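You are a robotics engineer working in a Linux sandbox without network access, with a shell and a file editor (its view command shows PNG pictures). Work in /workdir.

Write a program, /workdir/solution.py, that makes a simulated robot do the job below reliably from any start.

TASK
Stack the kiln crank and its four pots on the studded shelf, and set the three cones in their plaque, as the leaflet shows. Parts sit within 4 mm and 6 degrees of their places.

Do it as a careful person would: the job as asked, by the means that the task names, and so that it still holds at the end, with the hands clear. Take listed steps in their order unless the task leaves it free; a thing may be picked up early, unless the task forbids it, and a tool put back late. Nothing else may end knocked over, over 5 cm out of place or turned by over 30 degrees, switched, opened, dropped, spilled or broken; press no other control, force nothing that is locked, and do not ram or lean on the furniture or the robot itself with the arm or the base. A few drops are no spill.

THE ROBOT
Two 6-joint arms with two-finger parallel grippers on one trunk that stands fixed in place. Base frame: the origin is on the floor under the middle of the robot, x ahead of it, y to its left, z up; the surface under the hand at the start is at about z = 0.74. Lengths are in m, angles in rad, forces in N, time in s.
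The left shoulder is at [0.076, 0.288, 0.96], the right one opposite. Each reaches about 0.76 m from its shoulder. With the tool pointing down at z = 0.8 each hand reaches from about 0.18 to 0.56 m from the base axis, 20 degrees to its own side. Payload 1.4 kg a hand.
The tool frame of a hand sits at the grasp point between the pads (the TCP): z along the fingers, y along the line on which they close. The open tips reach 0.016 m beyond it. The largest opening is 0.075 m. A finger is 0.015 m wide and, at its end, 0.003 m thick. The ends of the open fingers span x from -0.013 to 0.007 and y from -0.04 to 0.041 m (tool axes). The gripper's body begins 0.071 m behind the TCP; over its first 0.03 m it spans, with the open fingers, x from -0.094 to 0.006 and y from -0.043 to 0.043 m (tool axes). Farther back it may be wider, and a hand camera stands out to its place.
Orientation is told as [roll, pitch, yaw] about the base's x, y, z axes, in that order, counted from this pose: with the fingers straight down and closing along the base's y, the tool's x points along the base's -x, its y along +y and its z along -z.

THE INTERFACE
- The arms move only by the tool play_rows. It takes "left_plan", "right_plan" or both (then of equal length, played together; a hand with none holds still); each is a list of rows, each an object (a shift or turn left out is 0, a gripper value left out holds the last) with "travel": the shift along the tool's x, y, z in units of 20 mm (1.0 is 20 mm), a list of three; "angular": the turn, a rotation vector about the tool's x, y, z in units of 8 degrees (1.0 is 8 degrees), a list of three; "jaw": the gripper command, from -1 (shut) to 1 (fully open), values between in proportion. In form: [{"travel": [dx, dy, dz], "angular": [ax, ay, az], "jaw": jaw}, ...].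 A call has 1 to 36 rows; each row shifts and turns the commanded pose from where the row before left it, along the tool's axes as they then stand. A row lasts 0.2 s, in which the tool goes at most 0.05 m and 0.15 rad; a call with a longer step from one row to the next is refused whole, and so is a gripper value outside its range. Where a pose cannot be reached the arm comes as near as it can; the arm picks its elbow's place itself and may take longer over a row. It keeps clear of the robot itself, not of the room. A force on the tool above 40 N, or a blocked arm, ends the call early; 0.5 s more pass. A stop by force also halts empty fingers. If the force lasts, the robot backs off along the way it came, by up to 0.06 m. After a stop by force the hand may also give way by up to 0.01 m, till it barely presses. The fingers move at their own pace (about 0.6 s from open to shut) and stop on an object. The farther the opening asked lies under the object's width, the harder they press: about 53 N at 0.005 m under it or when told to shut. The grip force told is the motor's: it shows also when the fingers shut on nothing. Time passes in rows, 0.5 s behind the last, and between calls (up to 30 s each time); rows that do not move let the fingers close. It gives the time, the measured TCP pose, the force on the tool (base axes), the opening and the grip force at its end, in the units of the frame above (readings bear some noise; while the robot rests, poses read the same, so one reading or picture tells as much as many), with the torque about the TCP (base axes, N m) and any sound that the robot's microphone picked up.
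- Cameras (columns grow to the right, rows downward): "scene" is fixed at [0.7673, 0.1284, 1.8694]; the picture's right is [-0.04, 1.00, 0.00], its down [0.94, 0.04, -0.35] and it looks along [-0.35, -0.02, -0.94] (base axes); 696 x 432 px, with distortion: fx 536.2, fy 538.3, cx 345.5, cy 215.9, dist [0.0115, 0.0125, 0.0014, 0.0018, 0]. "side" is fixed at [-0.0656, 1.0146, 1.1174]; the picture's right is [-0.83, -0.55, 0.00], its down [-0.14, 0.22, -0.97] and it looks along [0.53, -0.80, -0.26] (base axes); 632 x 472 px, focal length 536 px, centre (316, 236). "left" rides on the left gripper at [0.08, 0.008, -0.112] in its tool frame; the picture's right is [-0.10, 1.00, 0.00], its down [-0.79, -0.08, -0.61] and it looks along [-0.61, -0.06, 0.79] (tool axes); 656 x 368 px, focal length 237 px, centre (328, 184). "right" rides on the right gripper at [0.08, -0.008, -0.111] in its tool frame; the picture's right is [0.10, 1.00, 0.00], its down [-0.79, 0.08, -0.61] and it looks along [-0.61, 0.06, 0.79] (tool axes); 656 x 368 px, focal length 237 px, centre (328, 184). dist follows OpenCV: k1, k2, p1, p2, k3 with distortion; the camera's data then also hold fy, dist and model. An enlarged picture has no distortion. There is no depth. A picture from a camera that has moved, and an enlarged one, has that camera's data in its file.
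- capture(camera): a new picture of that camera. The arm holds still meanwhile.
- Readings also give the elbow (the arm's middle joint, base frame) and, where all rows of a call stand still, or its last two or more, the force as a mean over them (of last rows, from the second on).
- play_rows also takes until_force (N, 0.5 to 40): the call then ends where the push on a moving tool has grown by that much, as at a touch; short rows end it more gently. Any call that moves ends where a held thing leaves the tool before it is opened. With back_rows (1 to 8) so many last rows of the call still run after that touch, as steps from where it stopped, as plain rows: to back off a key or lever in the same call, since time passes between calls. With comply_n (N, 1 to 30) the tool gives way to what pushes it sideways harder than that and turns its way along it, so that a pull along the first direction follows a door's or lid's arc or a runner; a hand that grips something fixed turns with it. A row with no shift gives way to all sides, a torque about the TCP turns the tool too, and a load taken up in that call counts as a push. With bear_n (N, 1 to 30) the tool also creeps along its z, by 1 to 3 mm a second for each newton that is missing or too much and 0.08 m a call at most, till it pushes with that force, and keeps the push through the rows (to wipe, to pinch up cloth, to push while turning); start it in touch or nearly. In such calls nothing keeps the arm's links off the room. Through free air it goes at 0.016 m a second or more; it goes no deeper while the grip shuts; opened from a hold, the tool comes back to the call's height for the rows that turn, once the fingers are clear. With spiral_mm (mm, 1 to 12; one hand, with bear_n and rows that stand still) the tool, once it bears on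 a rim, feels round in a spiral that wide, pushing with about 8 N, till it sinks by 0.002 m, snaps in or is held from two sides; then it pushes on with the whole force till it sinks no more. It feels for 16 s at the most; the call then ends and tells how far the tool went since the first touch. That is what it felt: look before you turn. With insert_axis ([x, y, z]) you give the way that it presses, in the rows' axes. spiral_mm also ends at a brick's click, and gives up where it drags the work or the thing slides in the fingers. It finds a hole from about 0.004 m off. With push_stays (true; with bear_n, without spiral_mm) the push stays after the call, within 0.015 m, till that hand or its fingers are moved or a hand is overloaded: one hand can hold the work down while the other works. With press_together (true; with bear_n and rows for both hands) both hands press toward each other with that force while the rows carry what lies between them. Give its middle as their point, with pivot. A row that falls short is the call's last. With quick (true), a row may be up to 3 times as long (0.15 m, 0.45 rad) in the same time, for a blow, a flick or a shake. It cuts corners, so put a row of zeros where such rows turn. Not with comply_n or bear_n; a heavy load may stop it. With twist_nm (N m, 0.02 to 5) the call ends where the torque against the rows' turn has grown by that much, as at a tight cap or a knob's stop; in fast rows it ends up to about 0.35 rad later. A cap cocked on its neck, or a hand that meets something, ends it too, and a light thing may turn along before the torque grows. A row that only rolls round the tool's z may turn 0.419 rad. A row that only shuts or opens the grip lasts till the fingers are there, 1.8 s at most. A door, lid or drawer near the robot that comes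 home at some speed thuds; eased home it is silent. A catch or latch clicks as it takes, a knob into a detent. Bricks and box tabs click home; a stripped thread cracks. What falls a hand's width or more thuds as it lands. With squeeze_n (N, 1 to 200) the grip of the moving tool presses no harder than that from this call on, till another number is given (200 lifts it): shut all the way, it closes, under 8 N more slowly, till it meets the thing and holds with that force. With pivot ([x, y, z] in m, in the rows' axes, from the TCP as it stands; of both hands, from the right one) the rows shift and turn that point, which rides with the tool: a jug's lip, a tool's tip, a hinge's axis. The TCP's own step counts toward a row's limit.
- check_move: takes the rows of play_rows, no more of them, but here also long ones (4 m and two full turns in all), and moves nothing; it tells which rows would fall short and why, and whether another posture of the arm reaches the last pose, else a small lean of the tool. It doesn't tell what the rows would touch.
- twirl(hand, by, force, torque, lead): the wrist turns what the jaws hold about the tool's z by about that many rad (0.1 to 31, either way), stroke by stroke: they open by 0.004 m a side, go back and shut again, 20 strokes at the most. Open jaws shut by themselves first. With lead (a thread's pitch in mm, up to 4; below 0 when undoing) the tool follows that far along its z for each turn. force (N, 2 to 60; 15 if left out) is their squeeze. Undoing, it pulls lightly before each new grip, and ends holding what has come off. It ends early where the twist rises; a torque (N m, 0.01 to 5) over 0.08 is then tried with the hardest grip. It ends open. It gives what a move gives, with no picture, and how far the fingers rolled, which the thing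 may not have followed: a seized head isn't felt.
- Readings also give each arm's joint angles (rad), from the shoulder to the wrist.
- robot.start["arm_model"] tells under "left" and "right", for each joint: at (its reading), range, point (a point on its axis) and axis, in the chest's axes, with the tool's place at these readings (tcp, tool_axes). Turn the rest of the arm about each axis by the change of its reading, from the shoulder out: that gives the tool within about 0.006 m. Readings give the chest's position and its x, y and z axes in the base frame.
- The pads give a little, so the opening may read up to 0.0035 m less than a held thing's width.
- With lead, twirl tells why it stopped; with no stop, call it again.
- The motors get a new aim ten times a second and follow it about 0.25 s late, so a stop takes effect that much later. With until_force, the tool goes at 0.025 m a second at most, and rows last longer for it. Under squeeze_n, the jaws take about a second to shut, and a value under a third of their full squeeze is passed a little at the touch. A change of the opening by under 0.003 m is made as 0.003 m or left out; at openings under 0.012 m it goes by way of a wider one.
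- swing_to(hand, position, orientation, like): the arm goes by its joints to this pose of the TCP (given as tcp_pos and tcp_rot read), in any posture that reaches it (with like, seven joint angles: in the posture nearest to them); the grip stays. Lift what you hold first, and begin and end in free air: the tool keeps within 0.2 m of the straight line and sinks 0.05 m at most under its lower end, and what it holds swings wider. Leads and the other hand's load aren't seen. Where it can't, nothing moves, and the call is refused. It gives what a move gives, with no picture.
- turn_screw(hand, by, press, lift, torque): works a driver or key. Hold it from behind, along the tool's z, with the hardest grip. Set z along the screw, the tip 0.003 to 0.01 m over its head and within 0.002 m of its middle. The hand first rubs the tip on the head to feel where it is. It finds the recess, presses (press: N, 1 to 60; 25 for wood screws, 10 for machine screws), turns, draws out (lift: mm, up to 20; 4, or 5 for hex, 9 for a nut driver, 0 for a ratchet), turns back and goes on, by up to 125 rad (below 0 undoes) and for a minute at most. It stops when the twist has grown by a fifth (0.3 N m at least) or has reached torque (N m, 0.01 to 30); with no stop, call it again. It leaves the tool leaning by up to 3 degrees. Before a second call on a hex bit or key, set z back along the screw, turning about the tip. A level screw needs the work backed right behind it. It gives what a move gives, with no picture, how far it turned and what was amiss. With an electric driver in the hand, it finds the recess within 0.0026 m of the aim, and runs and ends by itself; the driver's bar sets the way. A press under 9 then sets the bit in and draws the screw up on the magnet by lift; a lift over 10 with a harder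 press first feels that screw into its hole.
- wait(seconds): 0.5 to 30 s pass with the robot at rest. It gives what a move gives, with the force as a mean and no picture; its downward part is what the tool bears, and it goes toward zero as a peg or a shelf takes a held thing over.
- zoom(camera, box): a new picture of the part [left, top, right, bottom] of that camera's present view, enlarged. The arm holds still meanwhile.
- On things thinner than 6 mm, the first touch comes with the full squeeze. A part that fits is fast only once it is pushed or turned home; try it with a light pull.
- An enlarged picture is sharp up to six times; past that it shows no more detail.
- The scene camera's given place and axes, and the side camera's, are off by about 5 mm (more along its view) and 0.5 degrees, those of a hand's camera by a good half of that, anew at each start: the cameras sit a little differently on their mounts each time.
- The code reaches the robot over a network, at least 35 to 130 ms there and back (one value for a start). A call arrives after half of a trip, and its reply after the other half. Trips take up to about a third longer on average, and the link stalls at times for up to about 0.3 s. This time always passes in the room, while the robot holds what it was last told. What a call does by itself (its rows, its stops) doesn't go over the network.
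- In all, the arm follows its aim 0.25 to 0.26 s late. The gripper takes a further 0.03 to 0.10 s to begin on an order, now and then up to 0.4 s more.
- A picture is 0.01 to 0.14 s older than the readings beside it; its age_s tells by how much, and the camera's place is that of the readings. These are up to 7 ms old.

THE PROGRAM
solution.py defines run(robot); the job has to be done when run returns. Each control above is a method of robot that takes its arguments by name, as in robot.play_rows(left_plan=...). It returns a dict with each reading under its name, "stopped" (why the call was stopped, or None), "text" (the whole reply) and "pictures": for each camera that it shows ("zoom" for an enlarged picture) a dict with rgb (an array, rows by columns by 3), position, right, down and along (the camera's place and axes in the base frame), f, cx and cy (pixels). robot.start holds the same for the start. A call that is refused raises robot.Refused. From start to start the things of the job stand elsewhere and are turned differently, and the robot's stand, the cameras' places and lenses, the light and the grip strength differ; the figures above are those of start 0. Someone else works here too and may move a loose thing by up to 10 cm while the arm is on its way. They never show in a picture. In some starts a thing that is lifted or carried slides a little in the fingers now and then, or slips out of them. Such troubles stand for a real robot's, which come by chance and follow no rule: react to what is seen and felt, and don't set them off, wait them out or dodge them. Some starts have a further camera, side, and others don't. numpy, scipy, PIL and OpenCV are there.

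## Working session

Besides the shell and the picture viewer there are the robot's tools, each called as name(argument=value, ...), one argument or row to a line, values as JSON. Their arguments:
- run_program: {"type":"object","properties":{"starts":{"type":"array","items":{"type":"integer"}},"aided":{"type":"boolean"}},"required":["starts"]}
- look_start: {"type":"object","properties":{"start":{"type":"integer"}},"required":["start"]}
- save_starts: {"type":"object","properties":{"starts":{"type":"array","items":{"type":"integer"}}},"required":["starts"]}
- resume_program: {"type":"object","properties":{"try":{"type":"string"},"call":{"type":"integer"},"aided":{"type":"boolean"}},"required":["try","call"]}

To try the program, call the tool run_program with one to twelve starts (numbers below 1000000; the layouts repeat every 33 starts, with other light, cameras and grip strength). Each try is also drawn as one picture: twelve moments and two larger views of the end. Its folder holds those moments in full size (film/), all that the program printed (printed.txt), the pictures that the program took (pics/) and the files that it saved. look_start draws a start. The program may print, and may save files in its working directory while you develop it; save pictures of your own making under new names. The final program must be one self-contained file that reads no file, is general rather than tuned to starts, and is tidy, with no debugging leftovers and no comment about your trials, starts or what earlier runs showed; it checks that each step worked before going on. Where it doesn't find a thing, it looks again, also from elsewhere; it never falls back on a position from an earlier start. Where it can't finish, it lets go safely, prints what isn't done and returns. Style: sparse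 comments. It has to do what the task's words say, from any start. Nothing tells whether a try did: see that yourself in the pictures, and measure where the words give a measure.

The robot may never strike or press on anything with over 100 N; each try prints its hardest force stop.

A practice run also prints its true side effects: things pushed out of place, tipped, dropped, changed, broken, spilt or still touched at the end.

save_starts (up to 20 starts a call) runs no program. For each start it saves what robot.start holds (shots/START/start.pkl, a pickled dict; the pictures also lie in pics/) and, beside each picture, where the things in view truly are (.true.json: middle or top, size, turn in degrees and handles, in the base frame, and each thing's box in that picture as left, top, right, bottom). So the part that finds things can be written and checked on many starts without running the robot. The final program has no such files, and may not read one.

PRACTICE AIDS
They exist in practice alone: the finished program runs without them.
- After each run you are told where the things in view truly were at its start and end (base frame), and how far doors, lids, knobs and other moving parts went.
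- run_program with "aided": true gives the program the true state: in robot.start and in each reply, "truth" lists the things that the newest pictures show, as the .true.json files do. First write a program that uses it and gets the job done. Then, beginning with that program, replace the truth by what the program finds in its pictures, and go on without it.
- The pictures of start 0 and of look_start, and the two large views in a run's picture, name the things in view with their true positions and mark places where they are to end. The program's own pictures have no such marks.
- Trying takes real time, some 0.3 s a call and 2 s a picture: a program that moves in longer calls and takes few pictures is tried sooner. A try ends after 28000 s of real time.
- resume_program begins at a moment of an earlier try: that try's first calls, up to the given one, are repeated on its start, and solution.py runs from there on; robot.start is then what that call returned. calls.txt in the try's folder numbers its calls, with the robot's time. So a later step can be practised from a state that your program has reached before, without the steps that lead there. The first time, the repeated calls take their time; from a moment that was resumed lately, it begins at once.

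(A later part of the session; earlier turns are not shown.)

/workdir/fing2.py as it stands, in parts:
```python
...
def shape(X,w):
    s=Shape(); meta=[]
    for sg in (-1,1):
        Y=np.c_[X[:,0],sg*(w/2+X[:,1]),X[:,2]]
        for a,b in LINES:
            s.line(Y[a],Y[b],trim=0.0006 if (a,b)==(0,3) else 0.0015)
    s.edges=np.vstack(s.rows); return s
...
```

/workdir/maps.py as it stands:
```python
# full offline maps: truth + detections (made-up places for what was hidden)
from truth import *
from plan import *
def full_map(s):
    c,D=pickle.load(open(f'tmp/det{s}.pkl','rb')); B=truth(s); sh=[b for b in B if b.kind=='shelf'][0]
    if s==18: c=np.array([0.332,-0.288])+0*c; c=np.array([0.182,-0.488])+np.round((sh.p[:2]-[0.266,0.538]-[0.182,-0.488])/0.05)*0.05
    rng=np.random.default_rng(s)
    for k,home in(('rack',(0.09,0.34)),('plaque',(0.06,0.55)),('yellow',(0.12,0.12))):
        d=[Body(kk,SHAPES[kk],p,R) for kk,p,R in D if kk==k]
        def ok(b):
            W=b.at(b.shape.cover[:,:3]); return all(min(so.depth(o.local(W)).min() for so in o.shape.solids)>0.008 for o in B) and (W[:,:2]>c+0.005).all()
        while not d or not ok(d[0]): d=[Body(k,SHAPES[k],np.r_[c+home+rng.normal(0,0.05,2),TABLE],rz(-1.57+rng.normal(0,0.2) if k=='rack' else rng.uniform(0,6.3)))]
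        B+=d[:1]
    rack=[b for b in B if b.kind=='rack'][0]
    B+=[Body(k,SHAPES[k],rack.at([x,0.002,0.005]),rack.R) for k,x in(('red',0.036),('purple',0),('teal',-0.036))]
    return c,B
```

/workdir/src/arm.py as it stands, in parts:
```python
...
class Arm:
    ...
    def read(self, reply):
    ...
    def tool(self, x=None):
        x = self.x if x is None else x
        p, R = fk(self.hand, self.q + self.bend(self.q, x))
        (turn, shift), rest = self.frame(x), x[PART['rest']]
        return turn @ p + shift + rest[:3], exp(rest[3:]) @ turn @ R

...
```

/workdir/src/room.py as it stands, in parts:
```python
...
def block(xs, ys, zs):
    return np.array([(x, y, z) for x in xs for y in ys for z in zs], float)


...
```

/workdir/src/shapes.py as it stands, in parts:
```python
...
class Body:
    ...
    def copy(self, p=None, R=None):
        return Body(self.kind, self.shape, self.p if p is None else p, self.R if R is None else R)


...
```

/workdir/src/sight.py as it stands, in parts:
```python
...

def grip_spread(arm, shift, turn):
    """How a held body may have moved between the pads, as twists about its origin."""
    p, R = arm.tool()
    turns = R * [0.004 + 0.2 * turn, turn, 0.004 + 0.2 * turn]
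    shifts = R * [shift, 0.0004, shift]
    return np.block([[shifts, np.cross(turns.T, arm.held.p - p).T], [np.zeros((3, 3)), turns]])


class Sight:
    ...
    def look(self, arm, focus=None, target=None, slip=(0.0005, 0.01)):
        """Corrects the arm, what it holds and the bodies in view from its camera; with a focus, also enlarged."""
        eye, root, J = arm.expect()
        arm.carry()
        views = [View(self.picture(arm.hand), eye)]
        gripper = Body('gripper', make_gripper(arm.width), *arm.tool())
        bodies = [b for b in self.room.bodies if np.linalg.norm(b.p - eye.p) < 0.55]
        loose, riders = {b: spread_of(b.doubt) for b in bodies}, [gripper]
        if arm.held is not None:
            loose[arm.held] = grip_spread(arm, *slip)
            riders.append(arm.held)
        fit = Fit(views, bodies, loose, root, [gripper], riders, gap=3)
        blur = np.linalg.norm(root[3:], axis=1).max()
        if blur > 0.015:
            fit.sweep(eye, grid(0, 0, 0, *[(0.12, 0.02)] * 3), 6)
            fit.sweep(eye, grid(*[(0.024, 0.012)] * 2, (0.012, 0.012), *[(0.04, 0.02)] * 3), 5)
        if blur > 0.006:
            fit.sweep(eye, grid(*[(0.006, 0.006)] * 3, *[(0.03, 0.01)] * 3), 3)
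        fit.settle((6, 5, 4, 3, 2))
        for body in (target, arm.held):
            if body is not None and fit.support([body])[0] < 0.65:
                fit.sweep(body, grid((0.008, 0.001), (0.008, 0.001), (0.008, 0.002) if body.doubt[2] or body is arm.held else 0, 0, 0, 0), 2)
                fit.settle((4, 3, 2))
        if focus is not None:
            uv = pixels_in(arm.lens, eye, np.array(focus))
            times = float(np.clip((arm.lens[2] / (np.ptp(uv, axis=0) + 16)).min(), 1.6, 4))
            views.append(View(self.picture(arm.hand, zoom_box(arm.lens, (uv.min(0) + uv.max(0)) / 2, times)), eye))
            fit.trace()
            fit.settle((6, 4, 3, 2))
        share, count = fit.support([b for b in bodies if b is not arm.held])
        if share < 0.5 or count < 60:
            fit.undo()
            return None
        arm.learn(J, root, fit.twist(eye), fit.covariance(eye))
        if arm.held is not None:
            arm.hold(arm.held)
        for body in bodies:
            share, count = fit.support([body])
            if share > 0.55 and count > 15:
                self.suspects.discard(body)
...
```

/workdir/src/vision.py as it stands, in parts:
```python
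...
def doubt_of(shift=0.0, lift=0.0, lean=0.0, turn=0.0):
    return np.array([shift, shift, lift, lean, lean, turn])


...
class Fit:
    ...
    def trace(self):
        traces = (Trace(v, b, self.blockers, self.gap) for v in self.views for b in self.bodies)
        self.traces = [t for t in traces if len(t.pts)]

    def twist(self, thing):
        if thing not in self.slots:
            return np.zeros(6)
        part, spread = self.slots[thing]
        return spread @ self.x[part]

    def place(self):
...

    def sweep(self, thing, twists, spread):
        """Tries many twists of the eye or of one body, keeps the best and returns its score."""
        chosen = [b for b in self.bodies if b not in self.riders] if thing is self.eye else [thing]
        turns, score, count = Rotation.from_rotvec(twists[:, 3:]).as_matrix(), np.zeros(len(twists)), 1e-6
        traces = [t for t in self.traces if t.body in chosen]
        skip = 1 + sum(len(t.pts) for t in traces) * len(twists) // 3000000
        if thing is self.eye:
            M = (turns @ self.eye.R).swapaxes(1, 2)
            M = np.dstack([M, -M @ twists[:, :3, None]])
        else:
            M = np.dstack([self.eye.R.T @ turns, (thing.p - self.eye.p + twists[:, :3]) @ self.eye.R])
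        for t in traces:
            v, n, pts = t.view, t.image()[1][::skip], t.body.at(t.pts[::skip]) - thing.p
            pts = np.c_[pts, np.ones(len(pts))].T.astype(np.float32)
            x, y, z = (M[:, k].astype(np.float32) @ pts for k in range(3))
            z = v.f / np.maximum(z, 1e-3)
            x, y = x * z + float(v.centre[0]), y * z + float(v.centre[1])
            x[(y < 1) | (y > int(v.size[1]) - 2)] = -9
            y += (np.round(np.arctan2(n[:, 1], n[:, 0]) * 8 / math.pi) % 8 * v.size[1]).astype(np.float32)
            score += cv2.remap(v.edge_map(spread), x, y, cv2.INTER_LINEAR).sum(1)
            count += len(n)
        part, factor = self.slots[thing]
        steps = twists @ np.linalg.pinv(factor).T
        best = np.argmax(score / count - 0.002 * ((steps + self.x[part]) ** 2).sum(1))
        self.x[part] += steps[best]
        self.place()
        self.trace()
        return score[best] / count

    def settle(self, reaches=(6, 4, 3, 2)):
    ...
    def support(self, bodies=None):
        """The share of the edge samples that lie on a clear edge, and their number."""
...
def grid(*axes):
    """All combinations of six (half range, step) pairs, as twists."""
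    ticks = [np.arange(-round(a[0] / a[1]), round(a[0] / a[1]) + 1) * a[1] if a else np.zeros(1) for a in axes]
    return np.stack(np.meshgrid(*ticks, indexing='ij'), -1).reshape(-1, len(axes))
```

```bash
cd /workdir && cat dev.py solution.py plantest.py; ls runs runs/011_start0 | head -40; grep -v "shift miss" runs/011_start0/out.txt | tail -60
```

```text
# dev harness: logs calls (for replay) and traces the job's steps
import sys,pickle,time,traceback,os; sys.path.insert(0,'/workdir/src'); sys.path.insert(0,'/workdir')
import job as J, sight as S, arm as A, find as F_, vision as V
from job import *
from truth import bodies_of
np.set_printoptions(precision=1,suppress=True,linewidth=200)
OUT=None; ROBOT=None; VIZ=None
def say(*a): print('[%d]'%ROBOT.n,*a,file=OUT,flush=True)
class Tap:
    def __init__(s,robot):
        s.r=robot; s.start=robot.start; s.Refused=robot.Refused; s.n=0; s.f=open('log.pkl','wb'); s.dump('start',{},robot.start); s.truth=robot.start.get('truth'); s.last=robot.start
    def dump(s,n,kw,r):
        r=dict(r); r['pictures']={c:{**p,'rgb':cv2.imencode('.png',np.ascontiguousarray(p['rgb']),[cv2.IMWRITE_PNG_COMPRESSION,1])[1]} for c,p in r.get('pictures',{}).items()}
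        pickle.dump((n,kw,r),s.f); s.f.flush()
    def __getattr__(s,n):
        def call(**kw):
            s.n+=1; r=getattr(s.r,n)(**kw); s.dump(n,kw,r); s.note(n,r); return r
        return call
    def note(s,n,r):
        s.truth=r.get('truth') or s.truth
        if 'time' in r:
            odd=[k+':'+str(r[k]) for k in r if k not in s.start and k not in('truth',) and 'allow a turn' not in k and 'mean force' not in k]
            if odd or r['stopped']: say('REPLY',r['stopped'],odd)
def read_log(path):
    with open(path,'rb') as f:
        while True:
            try: n,kw,r=pickle.load(f)
            except EOFError: return
            for p in r['pictures'].values(): p['rgb']=cv2.imdecode(p['rgb'],cv2.IMREAD_UNCHANGED)
            yield n,kw,r
class End(BaseException): pass
class Replay(Tap):
    Refused=RuntimeError
    def __init__(s,path,stop=10**9): s.it=read_log(path); s.start=next(s.it)[2]; s.n=0; s.truth=s.start.get('truth'); s.stop=stop
    def __getattr__(s,n):
        def call(**kw):
            s.n+=1; x=next(s.it,None)
            if x is None or x[0]!=n or s.n>s.stop: say('END of replay',n,x and x[0]); raise End()
            s.note(n,x[2]); return x[2]
        return call
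def wrap_method(cls,name,after=None,before=None):
    f=getattr(cls,name)
    def g(self,*a,**k):
        if before: before(self,*a,**k)
        t=time.time(); r=f(self,*a,**k)
        if after: after(self,r,time.time()-t,*a,**k)
        return r
    setattr(cls,name,g)
mm=lambda v:np.asarray(v)*1000
def on_look(s,fit,t,arm,focus=None,target=None,**k):
    if fit is None: return say('  look FAILED',arm.hand)
    m=''
    for b in (target,arm.held):
        if b is not None: m+=' %s %s %.2f/%d'%(b.kind,mm(fit.twist(b)),*fit.support([b]))
    say('  look',arm.hand[0],mm(fit.twist(fit.eye)),'%.2f/%d'%fit.support(),m,'SUSPECT '+str([(b.kind,'%.2f/%d'%fit.support([b])) for b in s.suspects]) if s.suspects else '','%.0fs'%t)
    if VIZ and VIZ[0]<=ROBOT.n<=VIZ[1]:
        from viz import draw,tile
        tile([draw(v,fit.traces,1.5) for v in fit.views],'/workdir/tmp/v%d.png'%ROBOT.n,2)
def versus(room):
    T=bodies_of([t for t in ROBOT.truth or []]); P=[]
    for t in T:
        c=[b for b in room.all(t.kind) if np.linalg.norm((b.p-t.p)[:2])<0.03]
        if c: P.append((t,min(c,key=lambda b:np.linalg.norm((b.p-t.p)[:2]))))
    if len(P)<3: return ''
    a=np.array([t.p[:2] for t,b in P]); b=np.array([b.p[:2] for t,b in P]); a0=a-a.mean(0); b0=b-b.mean(0)
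    th=math.atan2((b0[:,0]*a0[:,1]-b0[:,1]*a0[:,0]).sum(),(a0*b0).sum()); r=b0@rz(th)[:2,:2].T-a0
    return 'vs truth %d/%d shift %s turn %.1f rms %.1f max %.1f'%(len(P),len(T),mm(b.mean(0)-a.mean(0)),math.degrees(th),1000*np.sqrt((r**2).sum(1).mean()),1000*np.linalg.norm(r,axis=1).max())
def on_pick(s,m):
    g=m.take.grasp; R=g.poses[1][1]
    say('PICK',m.body.kind,m.take.arm.hand,mm(m.body.p),'->',mm(m.goal.p),'tilt %d pt %s cost %.1f+%.1f'%(round(math.degrees(math.acos(-R[2,2]))),mm(g.point),m.take.cost,m.give.cost))
def install():
    wrap_method(Sight,'look',on_look)
    wrap_method(Sight,'survey',lambda s,r,t:say('survey %.0fs'%t,mm(s.room.corner),s.missing(),versus(s.room)))
    wrap_method(Sight,'lose',lambda s,r,t,b:say('LOST',b.kind,mm(b.p)))
    wrap_method(Sight,'admit',lambda s,r,t,b:hasattr(s,'surveyed') and say('FOUND',b.kind,mm(b.p),'lean %d'%math.degrees(b.lean)))
    wrap_method(Sight,'find_mount',lambda s,r,t,a:(setattr(s,'surveyed',1),say('mount',r,mm(a.x[PART['mount']]))))
    wrap_method(Job,'begin',lambda s,r,t:say('begun %.0fs'%t,s.sight.missing(),versus(s.room)))
    wrap_method(Job,'pick',None,on_pick)
    wrap_method(Job,'place',lambda s,r,t,m,seat:say('PLACED',m.body.kind,mm(m.body.p-m.goal.p),'vs shelf',mm(s.room.one('shelf').local(m.body.p))))
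    wrap_method(Arm,'settle',lambda s,r,t,*a,**k:say('  settle',mm(r),'in',ROBOT.n-s.n0),lambda s,*a,**k:setattr(s,'n0',ROBOT.n))
    wrap_method(Arm,'grip',lambda s,r,t,w,*a:w==0 and say('  grip',round(s.width*1000,1),s.squeeze),lambda s,w,*a:w>0 and s.held is not None and say('  release at',mm(s.held.p),'force',s.force))
    wrap_method(Arm,'shift',lambda s,r,t,p,R,**k:say('    shift miss',mm(p-s.tool()[0]),mm(log(R@s.tool()[1].T)),'droop',mm(s.droop),'F',s.force))
    f=Trouble.__init__
    Trouble.__init__=lambda s,*a:(say('TROUBLE',*a),f(s,*a))[1]
def main(robot,body=None):
    global OUT,ROBOT
    OUT=open('out.txt','w'); ROBOT=Tap(robot); t=time.time()
    if not getattr(J,'installed',0): install(); J.installed=1
    try: (body or J.run)(ROBOT)
    except Exception: say(traceback.format_exc()); print(traceback.format_exc()[-300:])
    say('took %.0fs'%(time.time()-t))
if __name__=='__main__':
    import glob
    OUT=sys.stdout; VIZ=tuple(map(int,sys.argv[2:4])) or None; ROBOT=Replay(glob.glob('/workdir/runs/%s*/log.pkl'%sys.argv[1])[0],VIZ[1] if VIZ else 10**9); install()
    try: J.run(ROBOT)
    except (End,Trouble): pass
import sys; sys.path.insert(0,'/workdir')
import dev
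def run(robot): dev.main(robot)
from maps import *
import time
def seats(room):
    sh=room.one('shelf'); z=0.016; out=[]
    for pot,pil in(('blue','tall'),('pink','short'),('green','short')):
        out.append((pot,sh.at([0,0,z]),0.03))
        for st in sorted(STUDS,key=lambda s:-np.linalg.norm(sh.at(s)-arm_root('left'))): out.append((pil,sh.at(st+z*UP),0.035))
        z+=0.07 if pil=='tall' else 0.04; out.append(('setter',sh.at([0,0,z]),0.032)); z+=0.012
    out.append(('yellow',sh.at([0,0,z]),0.03)); out.append(('plaque',sh.at([0,-0.1025,0.016]),0.03))
    for k,x in(('red',-1),('teal',0),('purple',1)): out.append((k,sh.at([x*0.028,-0.1005,0.021]),0.035))
    return [(Body(k,SHAPES[k],p,sh.R),r) for k,p,r in out]
for s in map(int,sys.argv[1:]):
    class Rb: start=start(s)
    arms=[Arm(Rb,'left'),Arm(Rb,'right')]; c,B=full_map(s); room=Room(c); room.bodies=B; done=[]; msg=''; t=time.time(); n=0
    for goal,rise in seats(room):
        for i in range(3):
            m=plan_move(room,arms,[b for b in room.all(goal.kind) if b not in done],goal,rise)
            if m is None:
                pickle.dump((s,goal.p,goal.R,[(b.kind,b.p,b.R,b in done) for b in B]),open('tmp/fail.pkl','wb'))
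                b=[b for b in room.all(goal.kind) if b not in done][0]; msg+=' **%s(g%d)'%(goal.kind,sum(len(stances(room,a,goal,GRASPS[goal.kind],rise,[],True)) for a in arms)); b.p,b.R=goal.p,goal.R; done.append(b); break
            n+=1; m.body.p,m.body.R=m.goal.p,m.goal.R; g=m.take.grasp
            if m.cost>4 and goal.kind!="plaque": msg+=' %s%s%s%d%s:%.0f+%.0f'%(goal.kind[:2],'' if m.goal is goal else '>',m.take.arm.hand[0].upper(),round(math.degrees(math.acos(-g.poses[1][1][2,2]))),'p'*(g.width==0.0108),m.take.cost,m.give.cost)
            if m.goal is goal: done.append(m.body); break
        else: msg+=' LOOP'+goal.kind
    print(s,n,'%.0fs'%(time.time()-t),msg,flush=True)
runs:
003_start19
004_start19
005_start0
006_start0
007_start0
008_start0
009_start0
010_start0
011_start0

runs/011_start0:
calls.txt
film
film.png
log.pkl
out.txt
pics
printed.txt
solution.py
[336]   settle [-0.4 -0.4 -0.5] in 2
[338]   release at [564.5 140.  890.8] force [-1.2  0.3  0.6]
[342]   look l [ 0.3 -0.4  0.2 -1.2  0.4 -0.1] 0.69/1630  green [ 1.5 -0.6  0.   0.   0.   0. ] 0.67/863  3s
[342] PLACED green [ 3.  -0.9  0. ] vs shelf [  1.4   3.1 150. ]
[342] PICK green left [565.6 139.5 890. ] -> [563.1 140.1 890. ] tilt 35 pt [ 0.  0. 17.] cost 0.8+1.4
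[346]   look l [ 0.8  0.1  0.1  0.   1.6 -0.6] 0.78/1639  green [ 0.1 -0.   0.   0.   0.   0. ] 0.76/869  2s
[347]   settle [ 0.3  0.  -0.3] in 0
[350]   look l [ 0.  -0.  -0.2  0.3  0.3  0.2] 0.74/1932  green [0.2 0.1 0.  0.  0.  0. ] 0.70/867  2s
[351]   settle [0.  0.2 1.1] in 1
[352]   grip 53.6 26.7
[355]   look l [-0.2 -0.2  0.4  0.4 -0.1 -0.1] 0.72/1405  green [ 0.8 -0.3 -0.2  7.2  5.7 -0.9] 0.62/738  3s
[358]   look l [-0.1  0.   0.4  1.1  0.6 -0.2] 0.75/1651  green [ 0.4  0.1 -0.2  1.7 -1.4  0.5] 0.64/601  3s
[361]   look l [-0.  -0.   0.  -0.3  0.1  0. ] 0.72/1750  green [-0.1 -0.3 -0.  -1.3 -0.  -0.3] 0.66/698  3s
[362]   settle [ 0.1 -1.   0.4] in 1
[364]   release at [563.9 140.  890.1] force [ 0.3 -0.7  2.5]
[368]   look l [ 0.6 -0.1 -0.1 -0.3  0.5  0.2] 0.75/1779  green [-0.6  0.2  0.   0.   0.   0. ] 0.73/872  3s
[368] PLACED green [-0.6  0.3  0. ] vs shelf [  0.5   0.  150. ]
[368] PICK short left [639.5 -12.1 740. ] -> [635.5 137.7 890. ] tilt 54 pt [ 0.  0. 26.] cost 0.4+0.0
[372]   look l [-0.1 -0.1 -0.3 -1.   0.3  0.1] 0.84/1220  short [-0.7  0.1  0.   0.   0.   0. ] 0.88/484  2s
[373]   settle [-1.   1.6 -1.5] in 0
[376]   look l [ 0.2  0.2  0.  -0.4  0.1  0.8] 0.79/1072  short [-0.2 -0.3  0.   0.   0.   0. ] 0.87/406  2s
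[377]   settle [-0.1  0.2 -0.7] in 1
[378]   grip 23.8 26.5
[381]   look l [ 0.3  0.5 -0.6  0.4  0.1  0.4] 0.87/937  short [  2.   -0.   -0.2  -0.9 -27.2  -0.3] 0.85/288  2s
[384]   look l [ 0.1 -0.4  0.1 -0.1  0.   0. ] 0.84/640  short [ 0.4 -0.2 -0.1  2.6 14.1 -0.8] 0.91/219  2s
[387]   look l [ 0.  -0.2 -0.1 -0.   0.   0. ] 0.67/625  short [-0.2  0.1 -0.1 -0.   2.9  0.1] 0.92/188  2s
[389]   settle [-0.5 -0.3  0.5] in 2
[391]   release at [637.  137.5 889.8] force [-0.4 -0.6  1. ]
[395]   look l [ 0.2  0.3 -0.3  0.2  0.1  0. ] 0.81/766  short [-1.7 -0.4  0.   0.   0.   0. ] 0.92/361  2s
[395] PLACED short [-0.2  0.1  0. ] vs shelf [ -1.6  72.8 150. ]
[395] PICK short left [ 608. -114.  740.] -> [530.1 203.5 890. ] tilt 54 pt [ 0.  0. 26.] cost 0.6+0.0
[399]   look l [ 0.  -0.1  0.1  0.  -0.  -0. ] 0.90/480  short [-0.1  0.5  0.   0.   0.   0. ] 0.90/480  2s
[400]   settle [-0.9  0.1  1.2] in 0
[403]   look l [ 0.4  0.3  0.  -0.  -0.1  0.1] 0.93/433  short [-0.4 -0.3  0.   0.   0.   0. ] 0.93/433  2s
[404]   settle [-0.3 -0.5 -0.2] in 1
[405]   grip 23.8 26.2
[408]   look FAILED left
[410]   look FAILED left
[410] TROUBLE the left camera does not show what was expected
[410] Traceback (most recent call last):
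  File "/workdir/dev.py", line 89, in main
    try: (body or J.run)(ROBOT)
         ~~~~~~~~~~~~~~~^^^^^^^
  File "/workdir/src/job.py", line 264, in run
    if not job.advance():
           ~~~~~~~~~~~^^
  File "/workdir/src/job.py", line 242, in advance
    self.pick(move)
    ~~~~~~~~~^^^^^^
  File "/workdir/dev.py", line 45, in g
    t=time.time(); r=f(self,*a,**k)
                     ~^^^^^^^^^^^^^
  File "/workdir/src/job.py", line 189, in pick
    self.check(arm, body.at(body.shape.corners), slip=(0.0007, 0.03))
    ~~~~~~~~~~^^^^^^^^^^^^^^^^^^^^^^^^^^^^^^^^^^^^^^^^^^^^^^^^^^^^^^^
  File "/workdir/src/job.py", line 157, in check
    raise Trouble(f'the {arm.hand} camera does not show what was expected')
arm.Trouble: the left camera does not show what was expected

[410] took 665s
```

View /workdir/runs/011_start0/film.png

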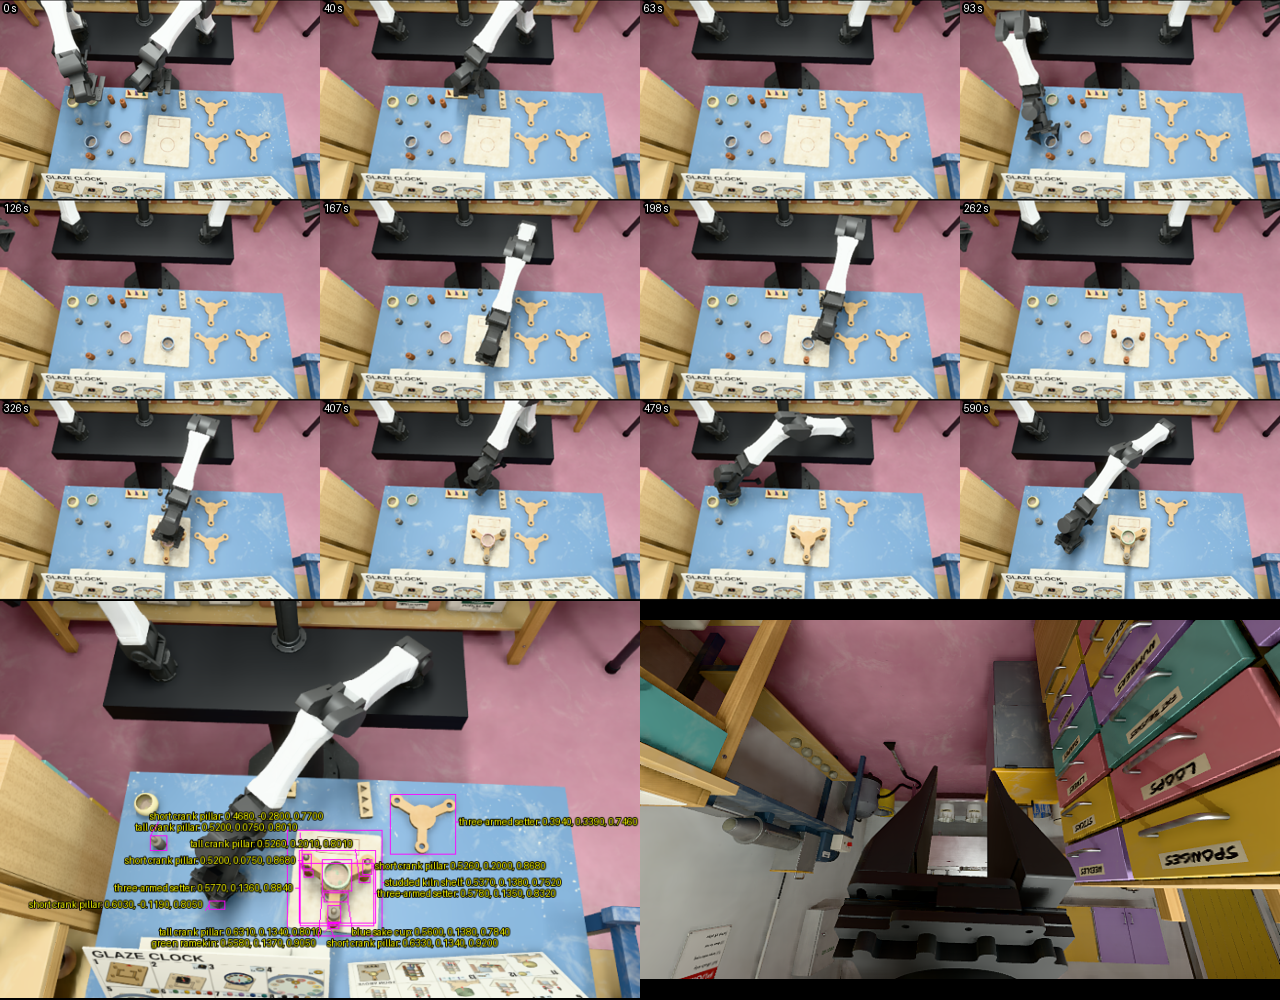

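```bash
cd /workdir && cat runs/011_start0/printed.txt | tail -40; ls runs/011_start0/film; ls tmp | head -100; cat viz.py truth.py montage.py
```

```text
t(body.shape.corners), slip=(0.0007, 0.03))
    ~~~~~~~~~~^^^^^^^^^^^^^^^^^^^^^^^^^^^^^^^^^^^^^^^^^^^^^^^^^^^^^^^
  File "/workdir/src/job.py", line 157, in check
    raise Trouble(f'the {arm.hand} camera does not show what was expected')
arm.Trouble: the left camera does not show what was expected

00_0s.png
01_40s.png
02_63s.png
03_93s.png
04_126s.png
05_167s.png
06_198s.png
07_262s.png
08_326s.png
09_407s.png
10_479s.png
11_590s.png
a.png
a.txt
b.png
b.txt
c.png
d.png
det0.pkl
det1.pkl
det10.pkl
det11.pkl
det12.pkl
det13.pkl
det14.pkl
det15.pkl
det16.pkl
det17.pkl
det18.pkl
det19.pkl
det2.pkl
det20.pkl
det21.pkl
det22.pkl
det23.pkl
det24.pkl
det25.pkl
det26.pkl
det27.pkl
det28.pkl
det29.pkl
det3.pkl
det30.pkl
det31.pkl
det32.pkl
det4.pkl
det5.pkl
det6.pkl
det7.pkl
det8.pkl
det9.pkl
dim.pkl
eyes.pkl
fail.pkl
finger.pkl
leaf.png
leaf2.png
m.png
m1.png
m2.png
m3.png
map0.pkl
poses0.pkl
v33.png
v44.png
v48.png
import sys; sys.path.insert(0,'/workdir/src')
from vision import *
def draw(view,traces,k=2,extra=None):
    im=cv2.resize(view.rgb[:,:,::-1].clip(0,255).astype('u1'),None,fx=k,fy=k,interpolation=cv2.INTER_CUBIC)
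    for t in traces:
        if t.view is not view: continue
        t.match(3); uv=t.image()[0]; ok=(np.abs(t.misses())<1.2)&(t.weight>0.4)
        for (u,v),o in zip((uv+0.5)*k-0.5,ok): cv2.circle(im,(int(round(u*8)),int(round(v*8))),6,(0,255,0) if o else (0,0,255),-1,cv2.LINE_AA,3)
    return im
def tile(ims,out,cols=2,scale=1):
    h=max(i.shape[0] for i in ims); w=max(i.shape[1] for i in ims); rows=(len(ims)+cols-1)//cols
    M=np.zeros((rows*h,cols*w,3),np.uint8)
    for k,i in enumerate(ims): M[(k//cols)*h:(k//cols)*h+i.shape[0],(k%cols)*w:(k%cols)*w+i.shape[1]]=i
    if scale!=1: M=cv2.resize(M,None,fx=scale,fy=scale,interpolation=cv2.INTER_AREA)
    cv2.imwrite(out,M)
from devlib import *
from viz import *
import json
NAMES={'studded kiln shelf':'shelf','blue sake cup':'blue','tall crank pillar':'tall','short crank pillar':'short','three-armed setter':'setter','pink ramekin':'pink','green ramekin':'green'}
def bodies_of(things):
    out=[]
    for t in things:
        k=NAMES.get(t['name'])
        if not k: continue
        R=rz(np.radians(t['yaw'])); p=np.array(t['centre'],float); p[2]=TABLE
        p=p+R@{'shelf':[0,0.0222,0],'setter':[0,-0.018,0]}.get(k,[0,0,0]); out.append(Body(k,SHAPES[k],p,R))
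    return out
def truth(s):
    seen={}
    for c in('scene','side','left','right'):
        try:
            for t in json.load(open(f'shots/{s}/pics/000_{c}.true.json'))['things']: seen[(t['name'],tuple(t['centre']))]=t
        except FileNotFoundError: pass
    return bodies_of(seen.values())
def undist(p,k=1):
    p=dict(p)
    K=np.array([[p['f'],0,p['cx']-0.5],[0,p.get('fy',p['f']),p['cy']-0.5],[0,0,1]]); K2=np.array([[p['f']*k,0,p['cx']*k-0.5],[0,p['f']*k,p['cy']*k-0.5],[0,0,1]]); h,w=p['rgb'].shape[:2]
    m=cv2.initUndistortRectifyMap(K,np.array(p.get('dist',[0]*5),float),None,K2,(int(w*k),int(h*k)),cv2.CV_32FC1)
    p['rgb']=cv2.remap(p['rgb'],*m,cv2.INTER_CUBIC); p['f']*=k; p['cx']*=k; p['cy']*=k
    return p
def start(s): return pickle.load(open(f'shots/{s}/start.pkl','rb'))
if __name__=='__main__':
    print(json.load(open('shots/3/pics/000_scene.true.json'))['things'][1])
    E={}
    for s in range(33):
        B=truth(s); p=undist(start(s)['pictures']['scene'],2); v=View(p,eye_of(p)); F=Fit([v],B,{},spread_of(0.008,0.012,0.012,0.012))
        F.sweep(v.eye,grid(0,0,(0.02,0.02),(0.03,0.0025),(0.03,0.0025),(0.03,0.015)),3); F.settle((6,4,4,3,2)); E[s]=(v.eye.p,v.eye.R); print(s,len(B),(F.twist(v.eye)*1000).round(0),'%.2f'%F.support()[0],end='\n' if s%2 else ' | ')
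    pickle.dump(E,open('tmp/eyes.pkl','wb'))
import sys, cv2, numpy as np
def montage(files, out, cols=3, scale=1.0, labels=None):
    ims=[cv2.imread(f) for f in files]
    h=max(i.shape[0] for i in ims); w=max(i.shape[1] for i in ims)
    rows=(len(ims)+cols-1)//cols
    M=np.zeros((rows*h,cols*w,3),np.uint8)
    for k,i in enumerate(ims):
        i=i.copy()
        cv2.putText(i,(labels[k] if labels else files[k][-28:]),(3,14),cv2.FONT_HERSHEY_SIMPLEX,0.45,(0,255,255),1)
        M[(k//cols)*h:(k//cols)*h+i.shape[0],(k%cols)*w:(k%cols)*w+i.shape[1]]=i
    if scale!=1: M=cv2.resize(M,None,fx=scale,fy=scale,interpolation=cv2.INTER_AREA if scale<1 else cv2.INTER_CUBIC)
    cv2.imwrite(out,M)
if __name__=='__main__':
    montage(sys.argv[4:],sys.argv[1],int(sys.argv[2]),float(sys.argv[3]))
```

View /workdir/tmp/leaf2.png

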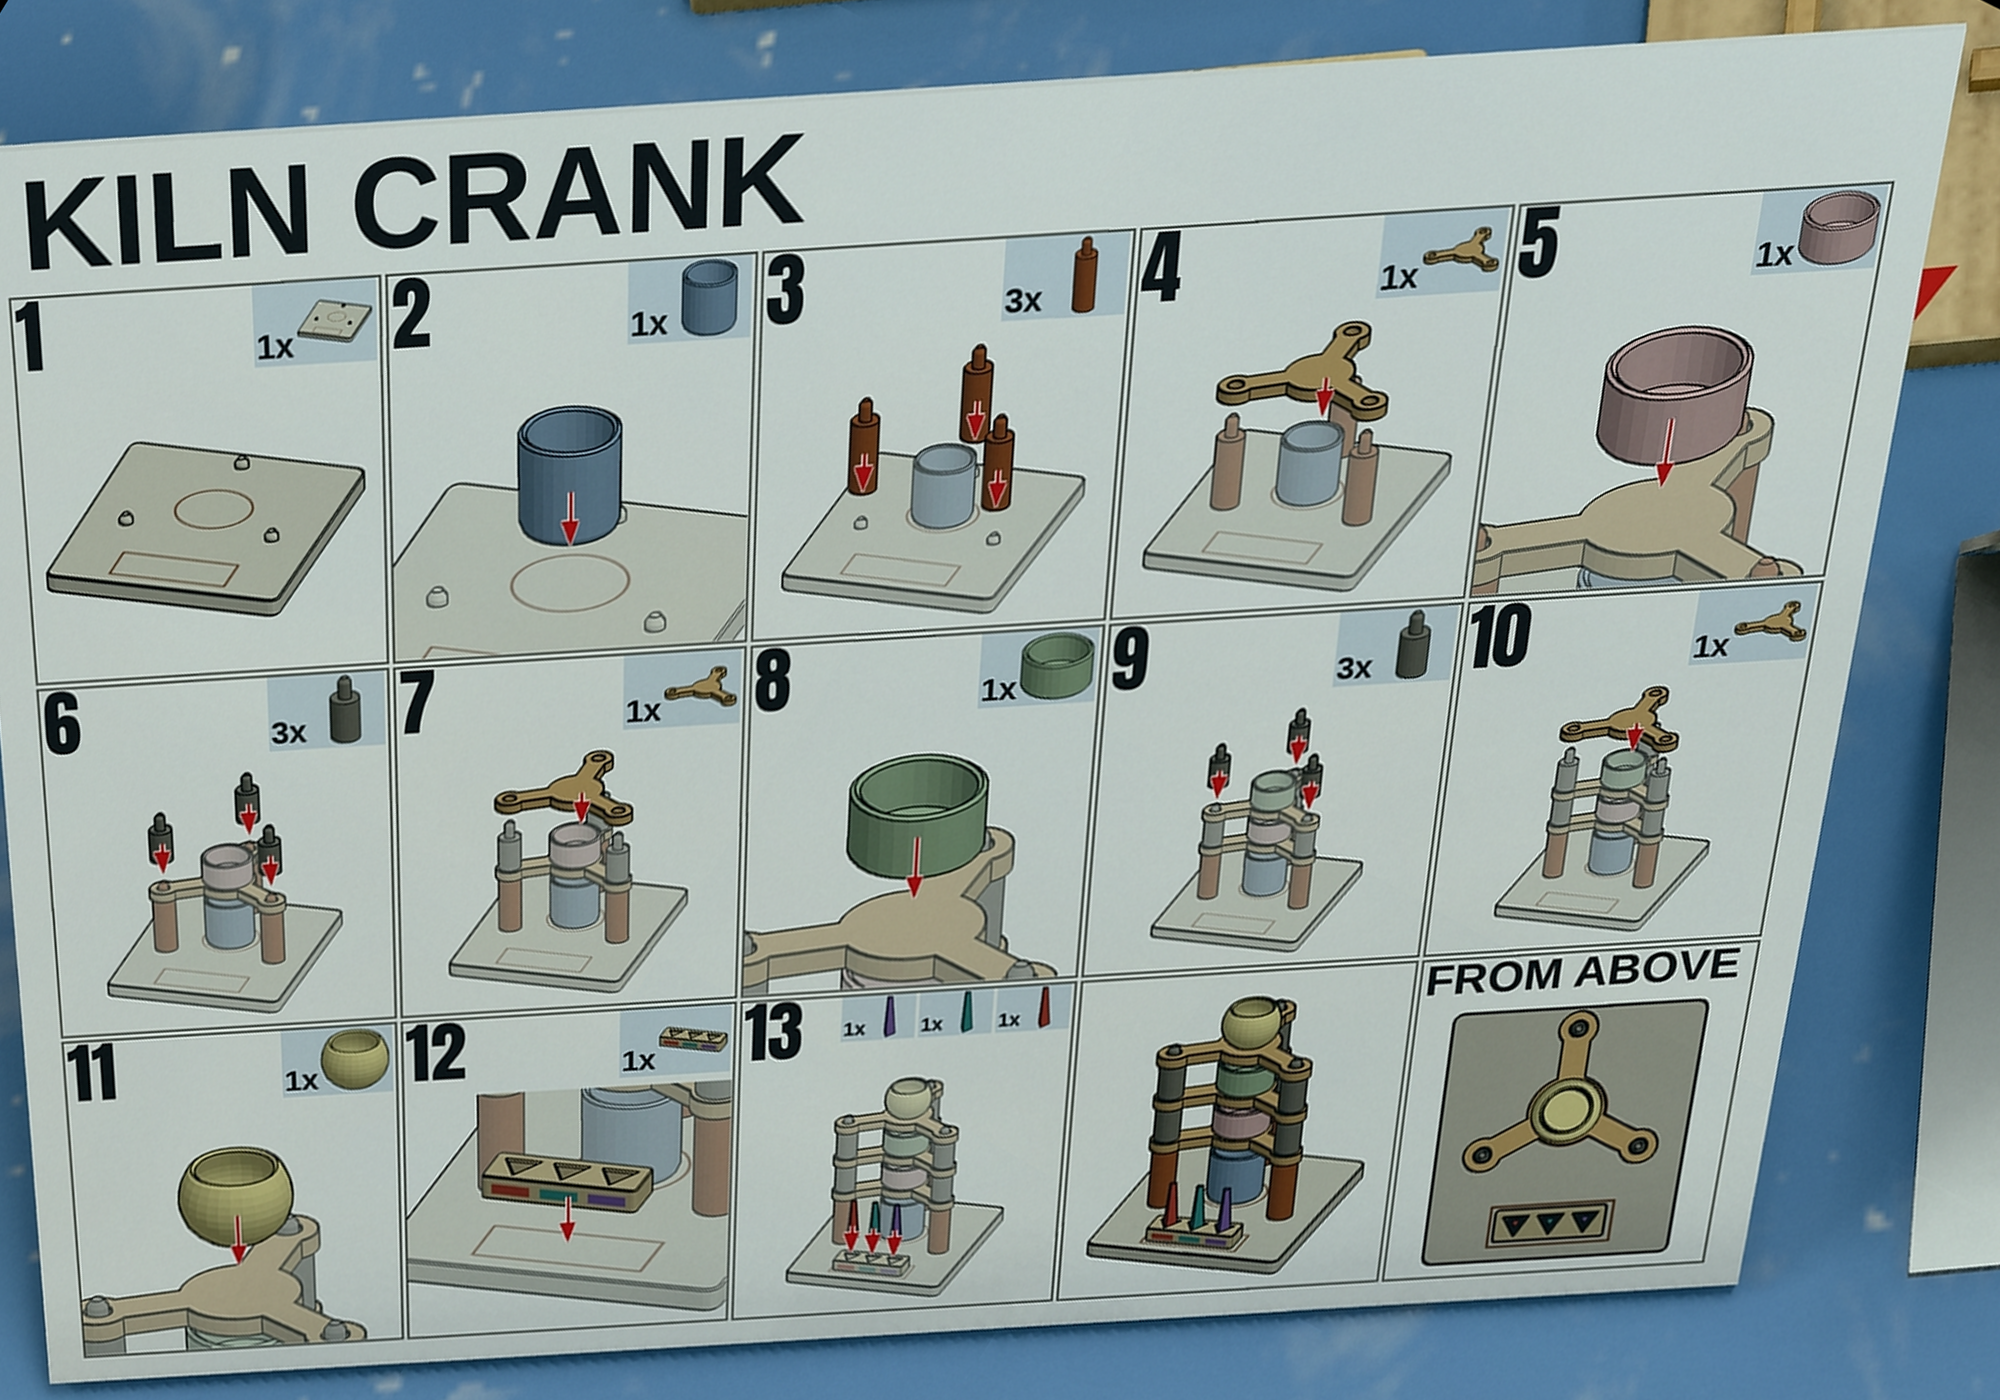

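```bash
cd /workdir && git init -q . 2>/dev/null; printf 'runs\nshots\ntmp\npics\nstart0\n__pycache__\n*.pkl\n' > .gitignore; git add -A >/dev/null 2>&1; git -c user.name=me -c user.email=me@x commit -qm "state before recovery" ; python - <<'E'
import re
def sub(path,a,b):
    s=open(path).read(); assert s.count(a)==1,(path,a,s.count(a)); open(path,'w').write(s.replace(a,b))
# vision: sweep returns best twist; leap
sub('src/vision.py','''    def sweep(self, thing, twists, spread):
        """Tries many twists of the eye or of one body, keeps the best and returns its score."""
''','''    def scores(self, thing, twists, spread):
        """How well the edges would lie after each of many twists of the eye or of one body."""
''')
sub('src/vision.py','''        part, factor = self.slots[thing]
        steps = twists @ np.linalg.pinv(factor).T
        best = np.argmax(score / count - 0.002 * ((steps + self.x[part]) ** 2).sum(1))
        self.x[part] += steps[best]
        self.place()
        self.trace()
        return score[best] / count
''','''        return score / count

    def sweep(self, thing, twists, spread):
        """Takes the likeliest of many twists."""
        part, factor = self.slots[thing]
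        steps = twists @ np.linalg.pinv(factor).T
        self.x[part] += steps[np.argmax(self.scores(thing, twists, spread) - 0.002 * ((steps + self.x[part]) ** 2).sum(1))]
        self.place()
        self.trace()

    def leap(self, body, twists):
        """Moves a body beyond its spread, where it fits clearly better there."""
        d = twists[self.scores(body, twists, 2).argmax()]
        if np.abs(d / doubt_of(0.002, 0.002, 0.07, 0.07)).max() < 1:
            return
        x, (p, R), before = self.x.copy(), self.home[body], self.support([body])[0]
        d, self.x[self.slots[body][0]] = d + self.twist(body), 0
        self.home[body] = (p + d[:3], exp(d[3:]) @ R)
        self.place()
        self.trace()
        share, count = self.settle((4, 3, 2)).support([body])
        if share < max(before + 0.05, 0.5) or count < 20:
            self.x, self.home[body] = x, (p, R)
            self.place()
            self.trace()
            self.settle((3, 2))
''')
sub('src/sight.py','''def grip_spread(arm, shift, turn):
    """How a held body may have moved between the pads, as twists about its origin."""
    p, R = arm.tool()
    turns = R * [0.004 + 0.2 * turn, turn, 0.004 + 0.2 * turn]
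    shifts = R * [shift, 0.0004, shift]
    return np.block([[shifts, np.cross(turns.T, arm.held.p - p).T], [np.zeros((3, 3)), turns]])
''','''def grip_twists(arm):
    """Shifts along and turns about the tool's axes, as twists of the held body."""
    p, R = arm.tool()
    return np.block([[R, np.cross(R.T, arm.held.p - p).T], [np.zeros((3, 3)), R]])
''')
sub('src/sight.py','''            loose[arm.held] = grip_spread(arm, *slip)
''','''            shift, turn = slip
            loose[arm.held] = grip_twists(arm) * [shift, 0.0004, shift, 0.004 + 0.2 * turn, turn, 0.004 + 0.2 * turn]
''')
sub('src/sight.py','''        for body in (target, arm.held):
            if body is not None and fit.support([body])[0] < 0.65:
                fit.sweep(body, grid((0.008, 0.001), (0.008, 0.001), (0.008, 0.002) if body.doubt[2] or body is arm.held else 0, 0, 0, 0), 2)
                fit.settle((4, 3, 2))
''','''        if target is not None:
            turn = (0.3, min(0.1, 0.0015 / target.shape.radius)) if target.doubt[5] else 0
            fit.leap(target, grid((0.012, 0.0012), (0.012, 0.0012), 0, 0, 0, turn))
        if arm.held is not None:
            fit.leap(arm.held, grid((0.015, 0.0015), 0, (0.015, 0.0015), 0, (0.36, 0.03), 0) @ grip_twists(arm).T)
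''')
sub('src/sight.py','''        if share < 0.5 or count < 60:
''','''        if share < 0.5 if count >= 60 else arm.held is None:
''')
E
grep -n "sweep(" src/*.py | grep -v def
```

```text
src/find.py:107:    fit.sweep(body, grid((span, step), (span, step), 0, 0, 0, turn), min(step / pixel, 6))
src/sight.py:120:        fit.sweep(eye, grid((0.01, 0.001), (0.007, 0.001), (0.01, 0.001), 0, 0, 0), 4)
src/sight.py:141:            fit.sweep(eye, grid(0, 0, 0, *[(0.12, 0.02)] * 3), 6)
src/sight.py:142:            fit.sweep(eye, grid(*[(0.024, 0.012)] * 2, (0.012, 0.012), *[(0.04, 0.02)] * 3), 5)
src/sight.py:144:            fit.sweep(eye, grid(*[(0.006, 0.006)] * 3, *[(0.03, 0.01)] * 3), 3)bash: git: command not found
```

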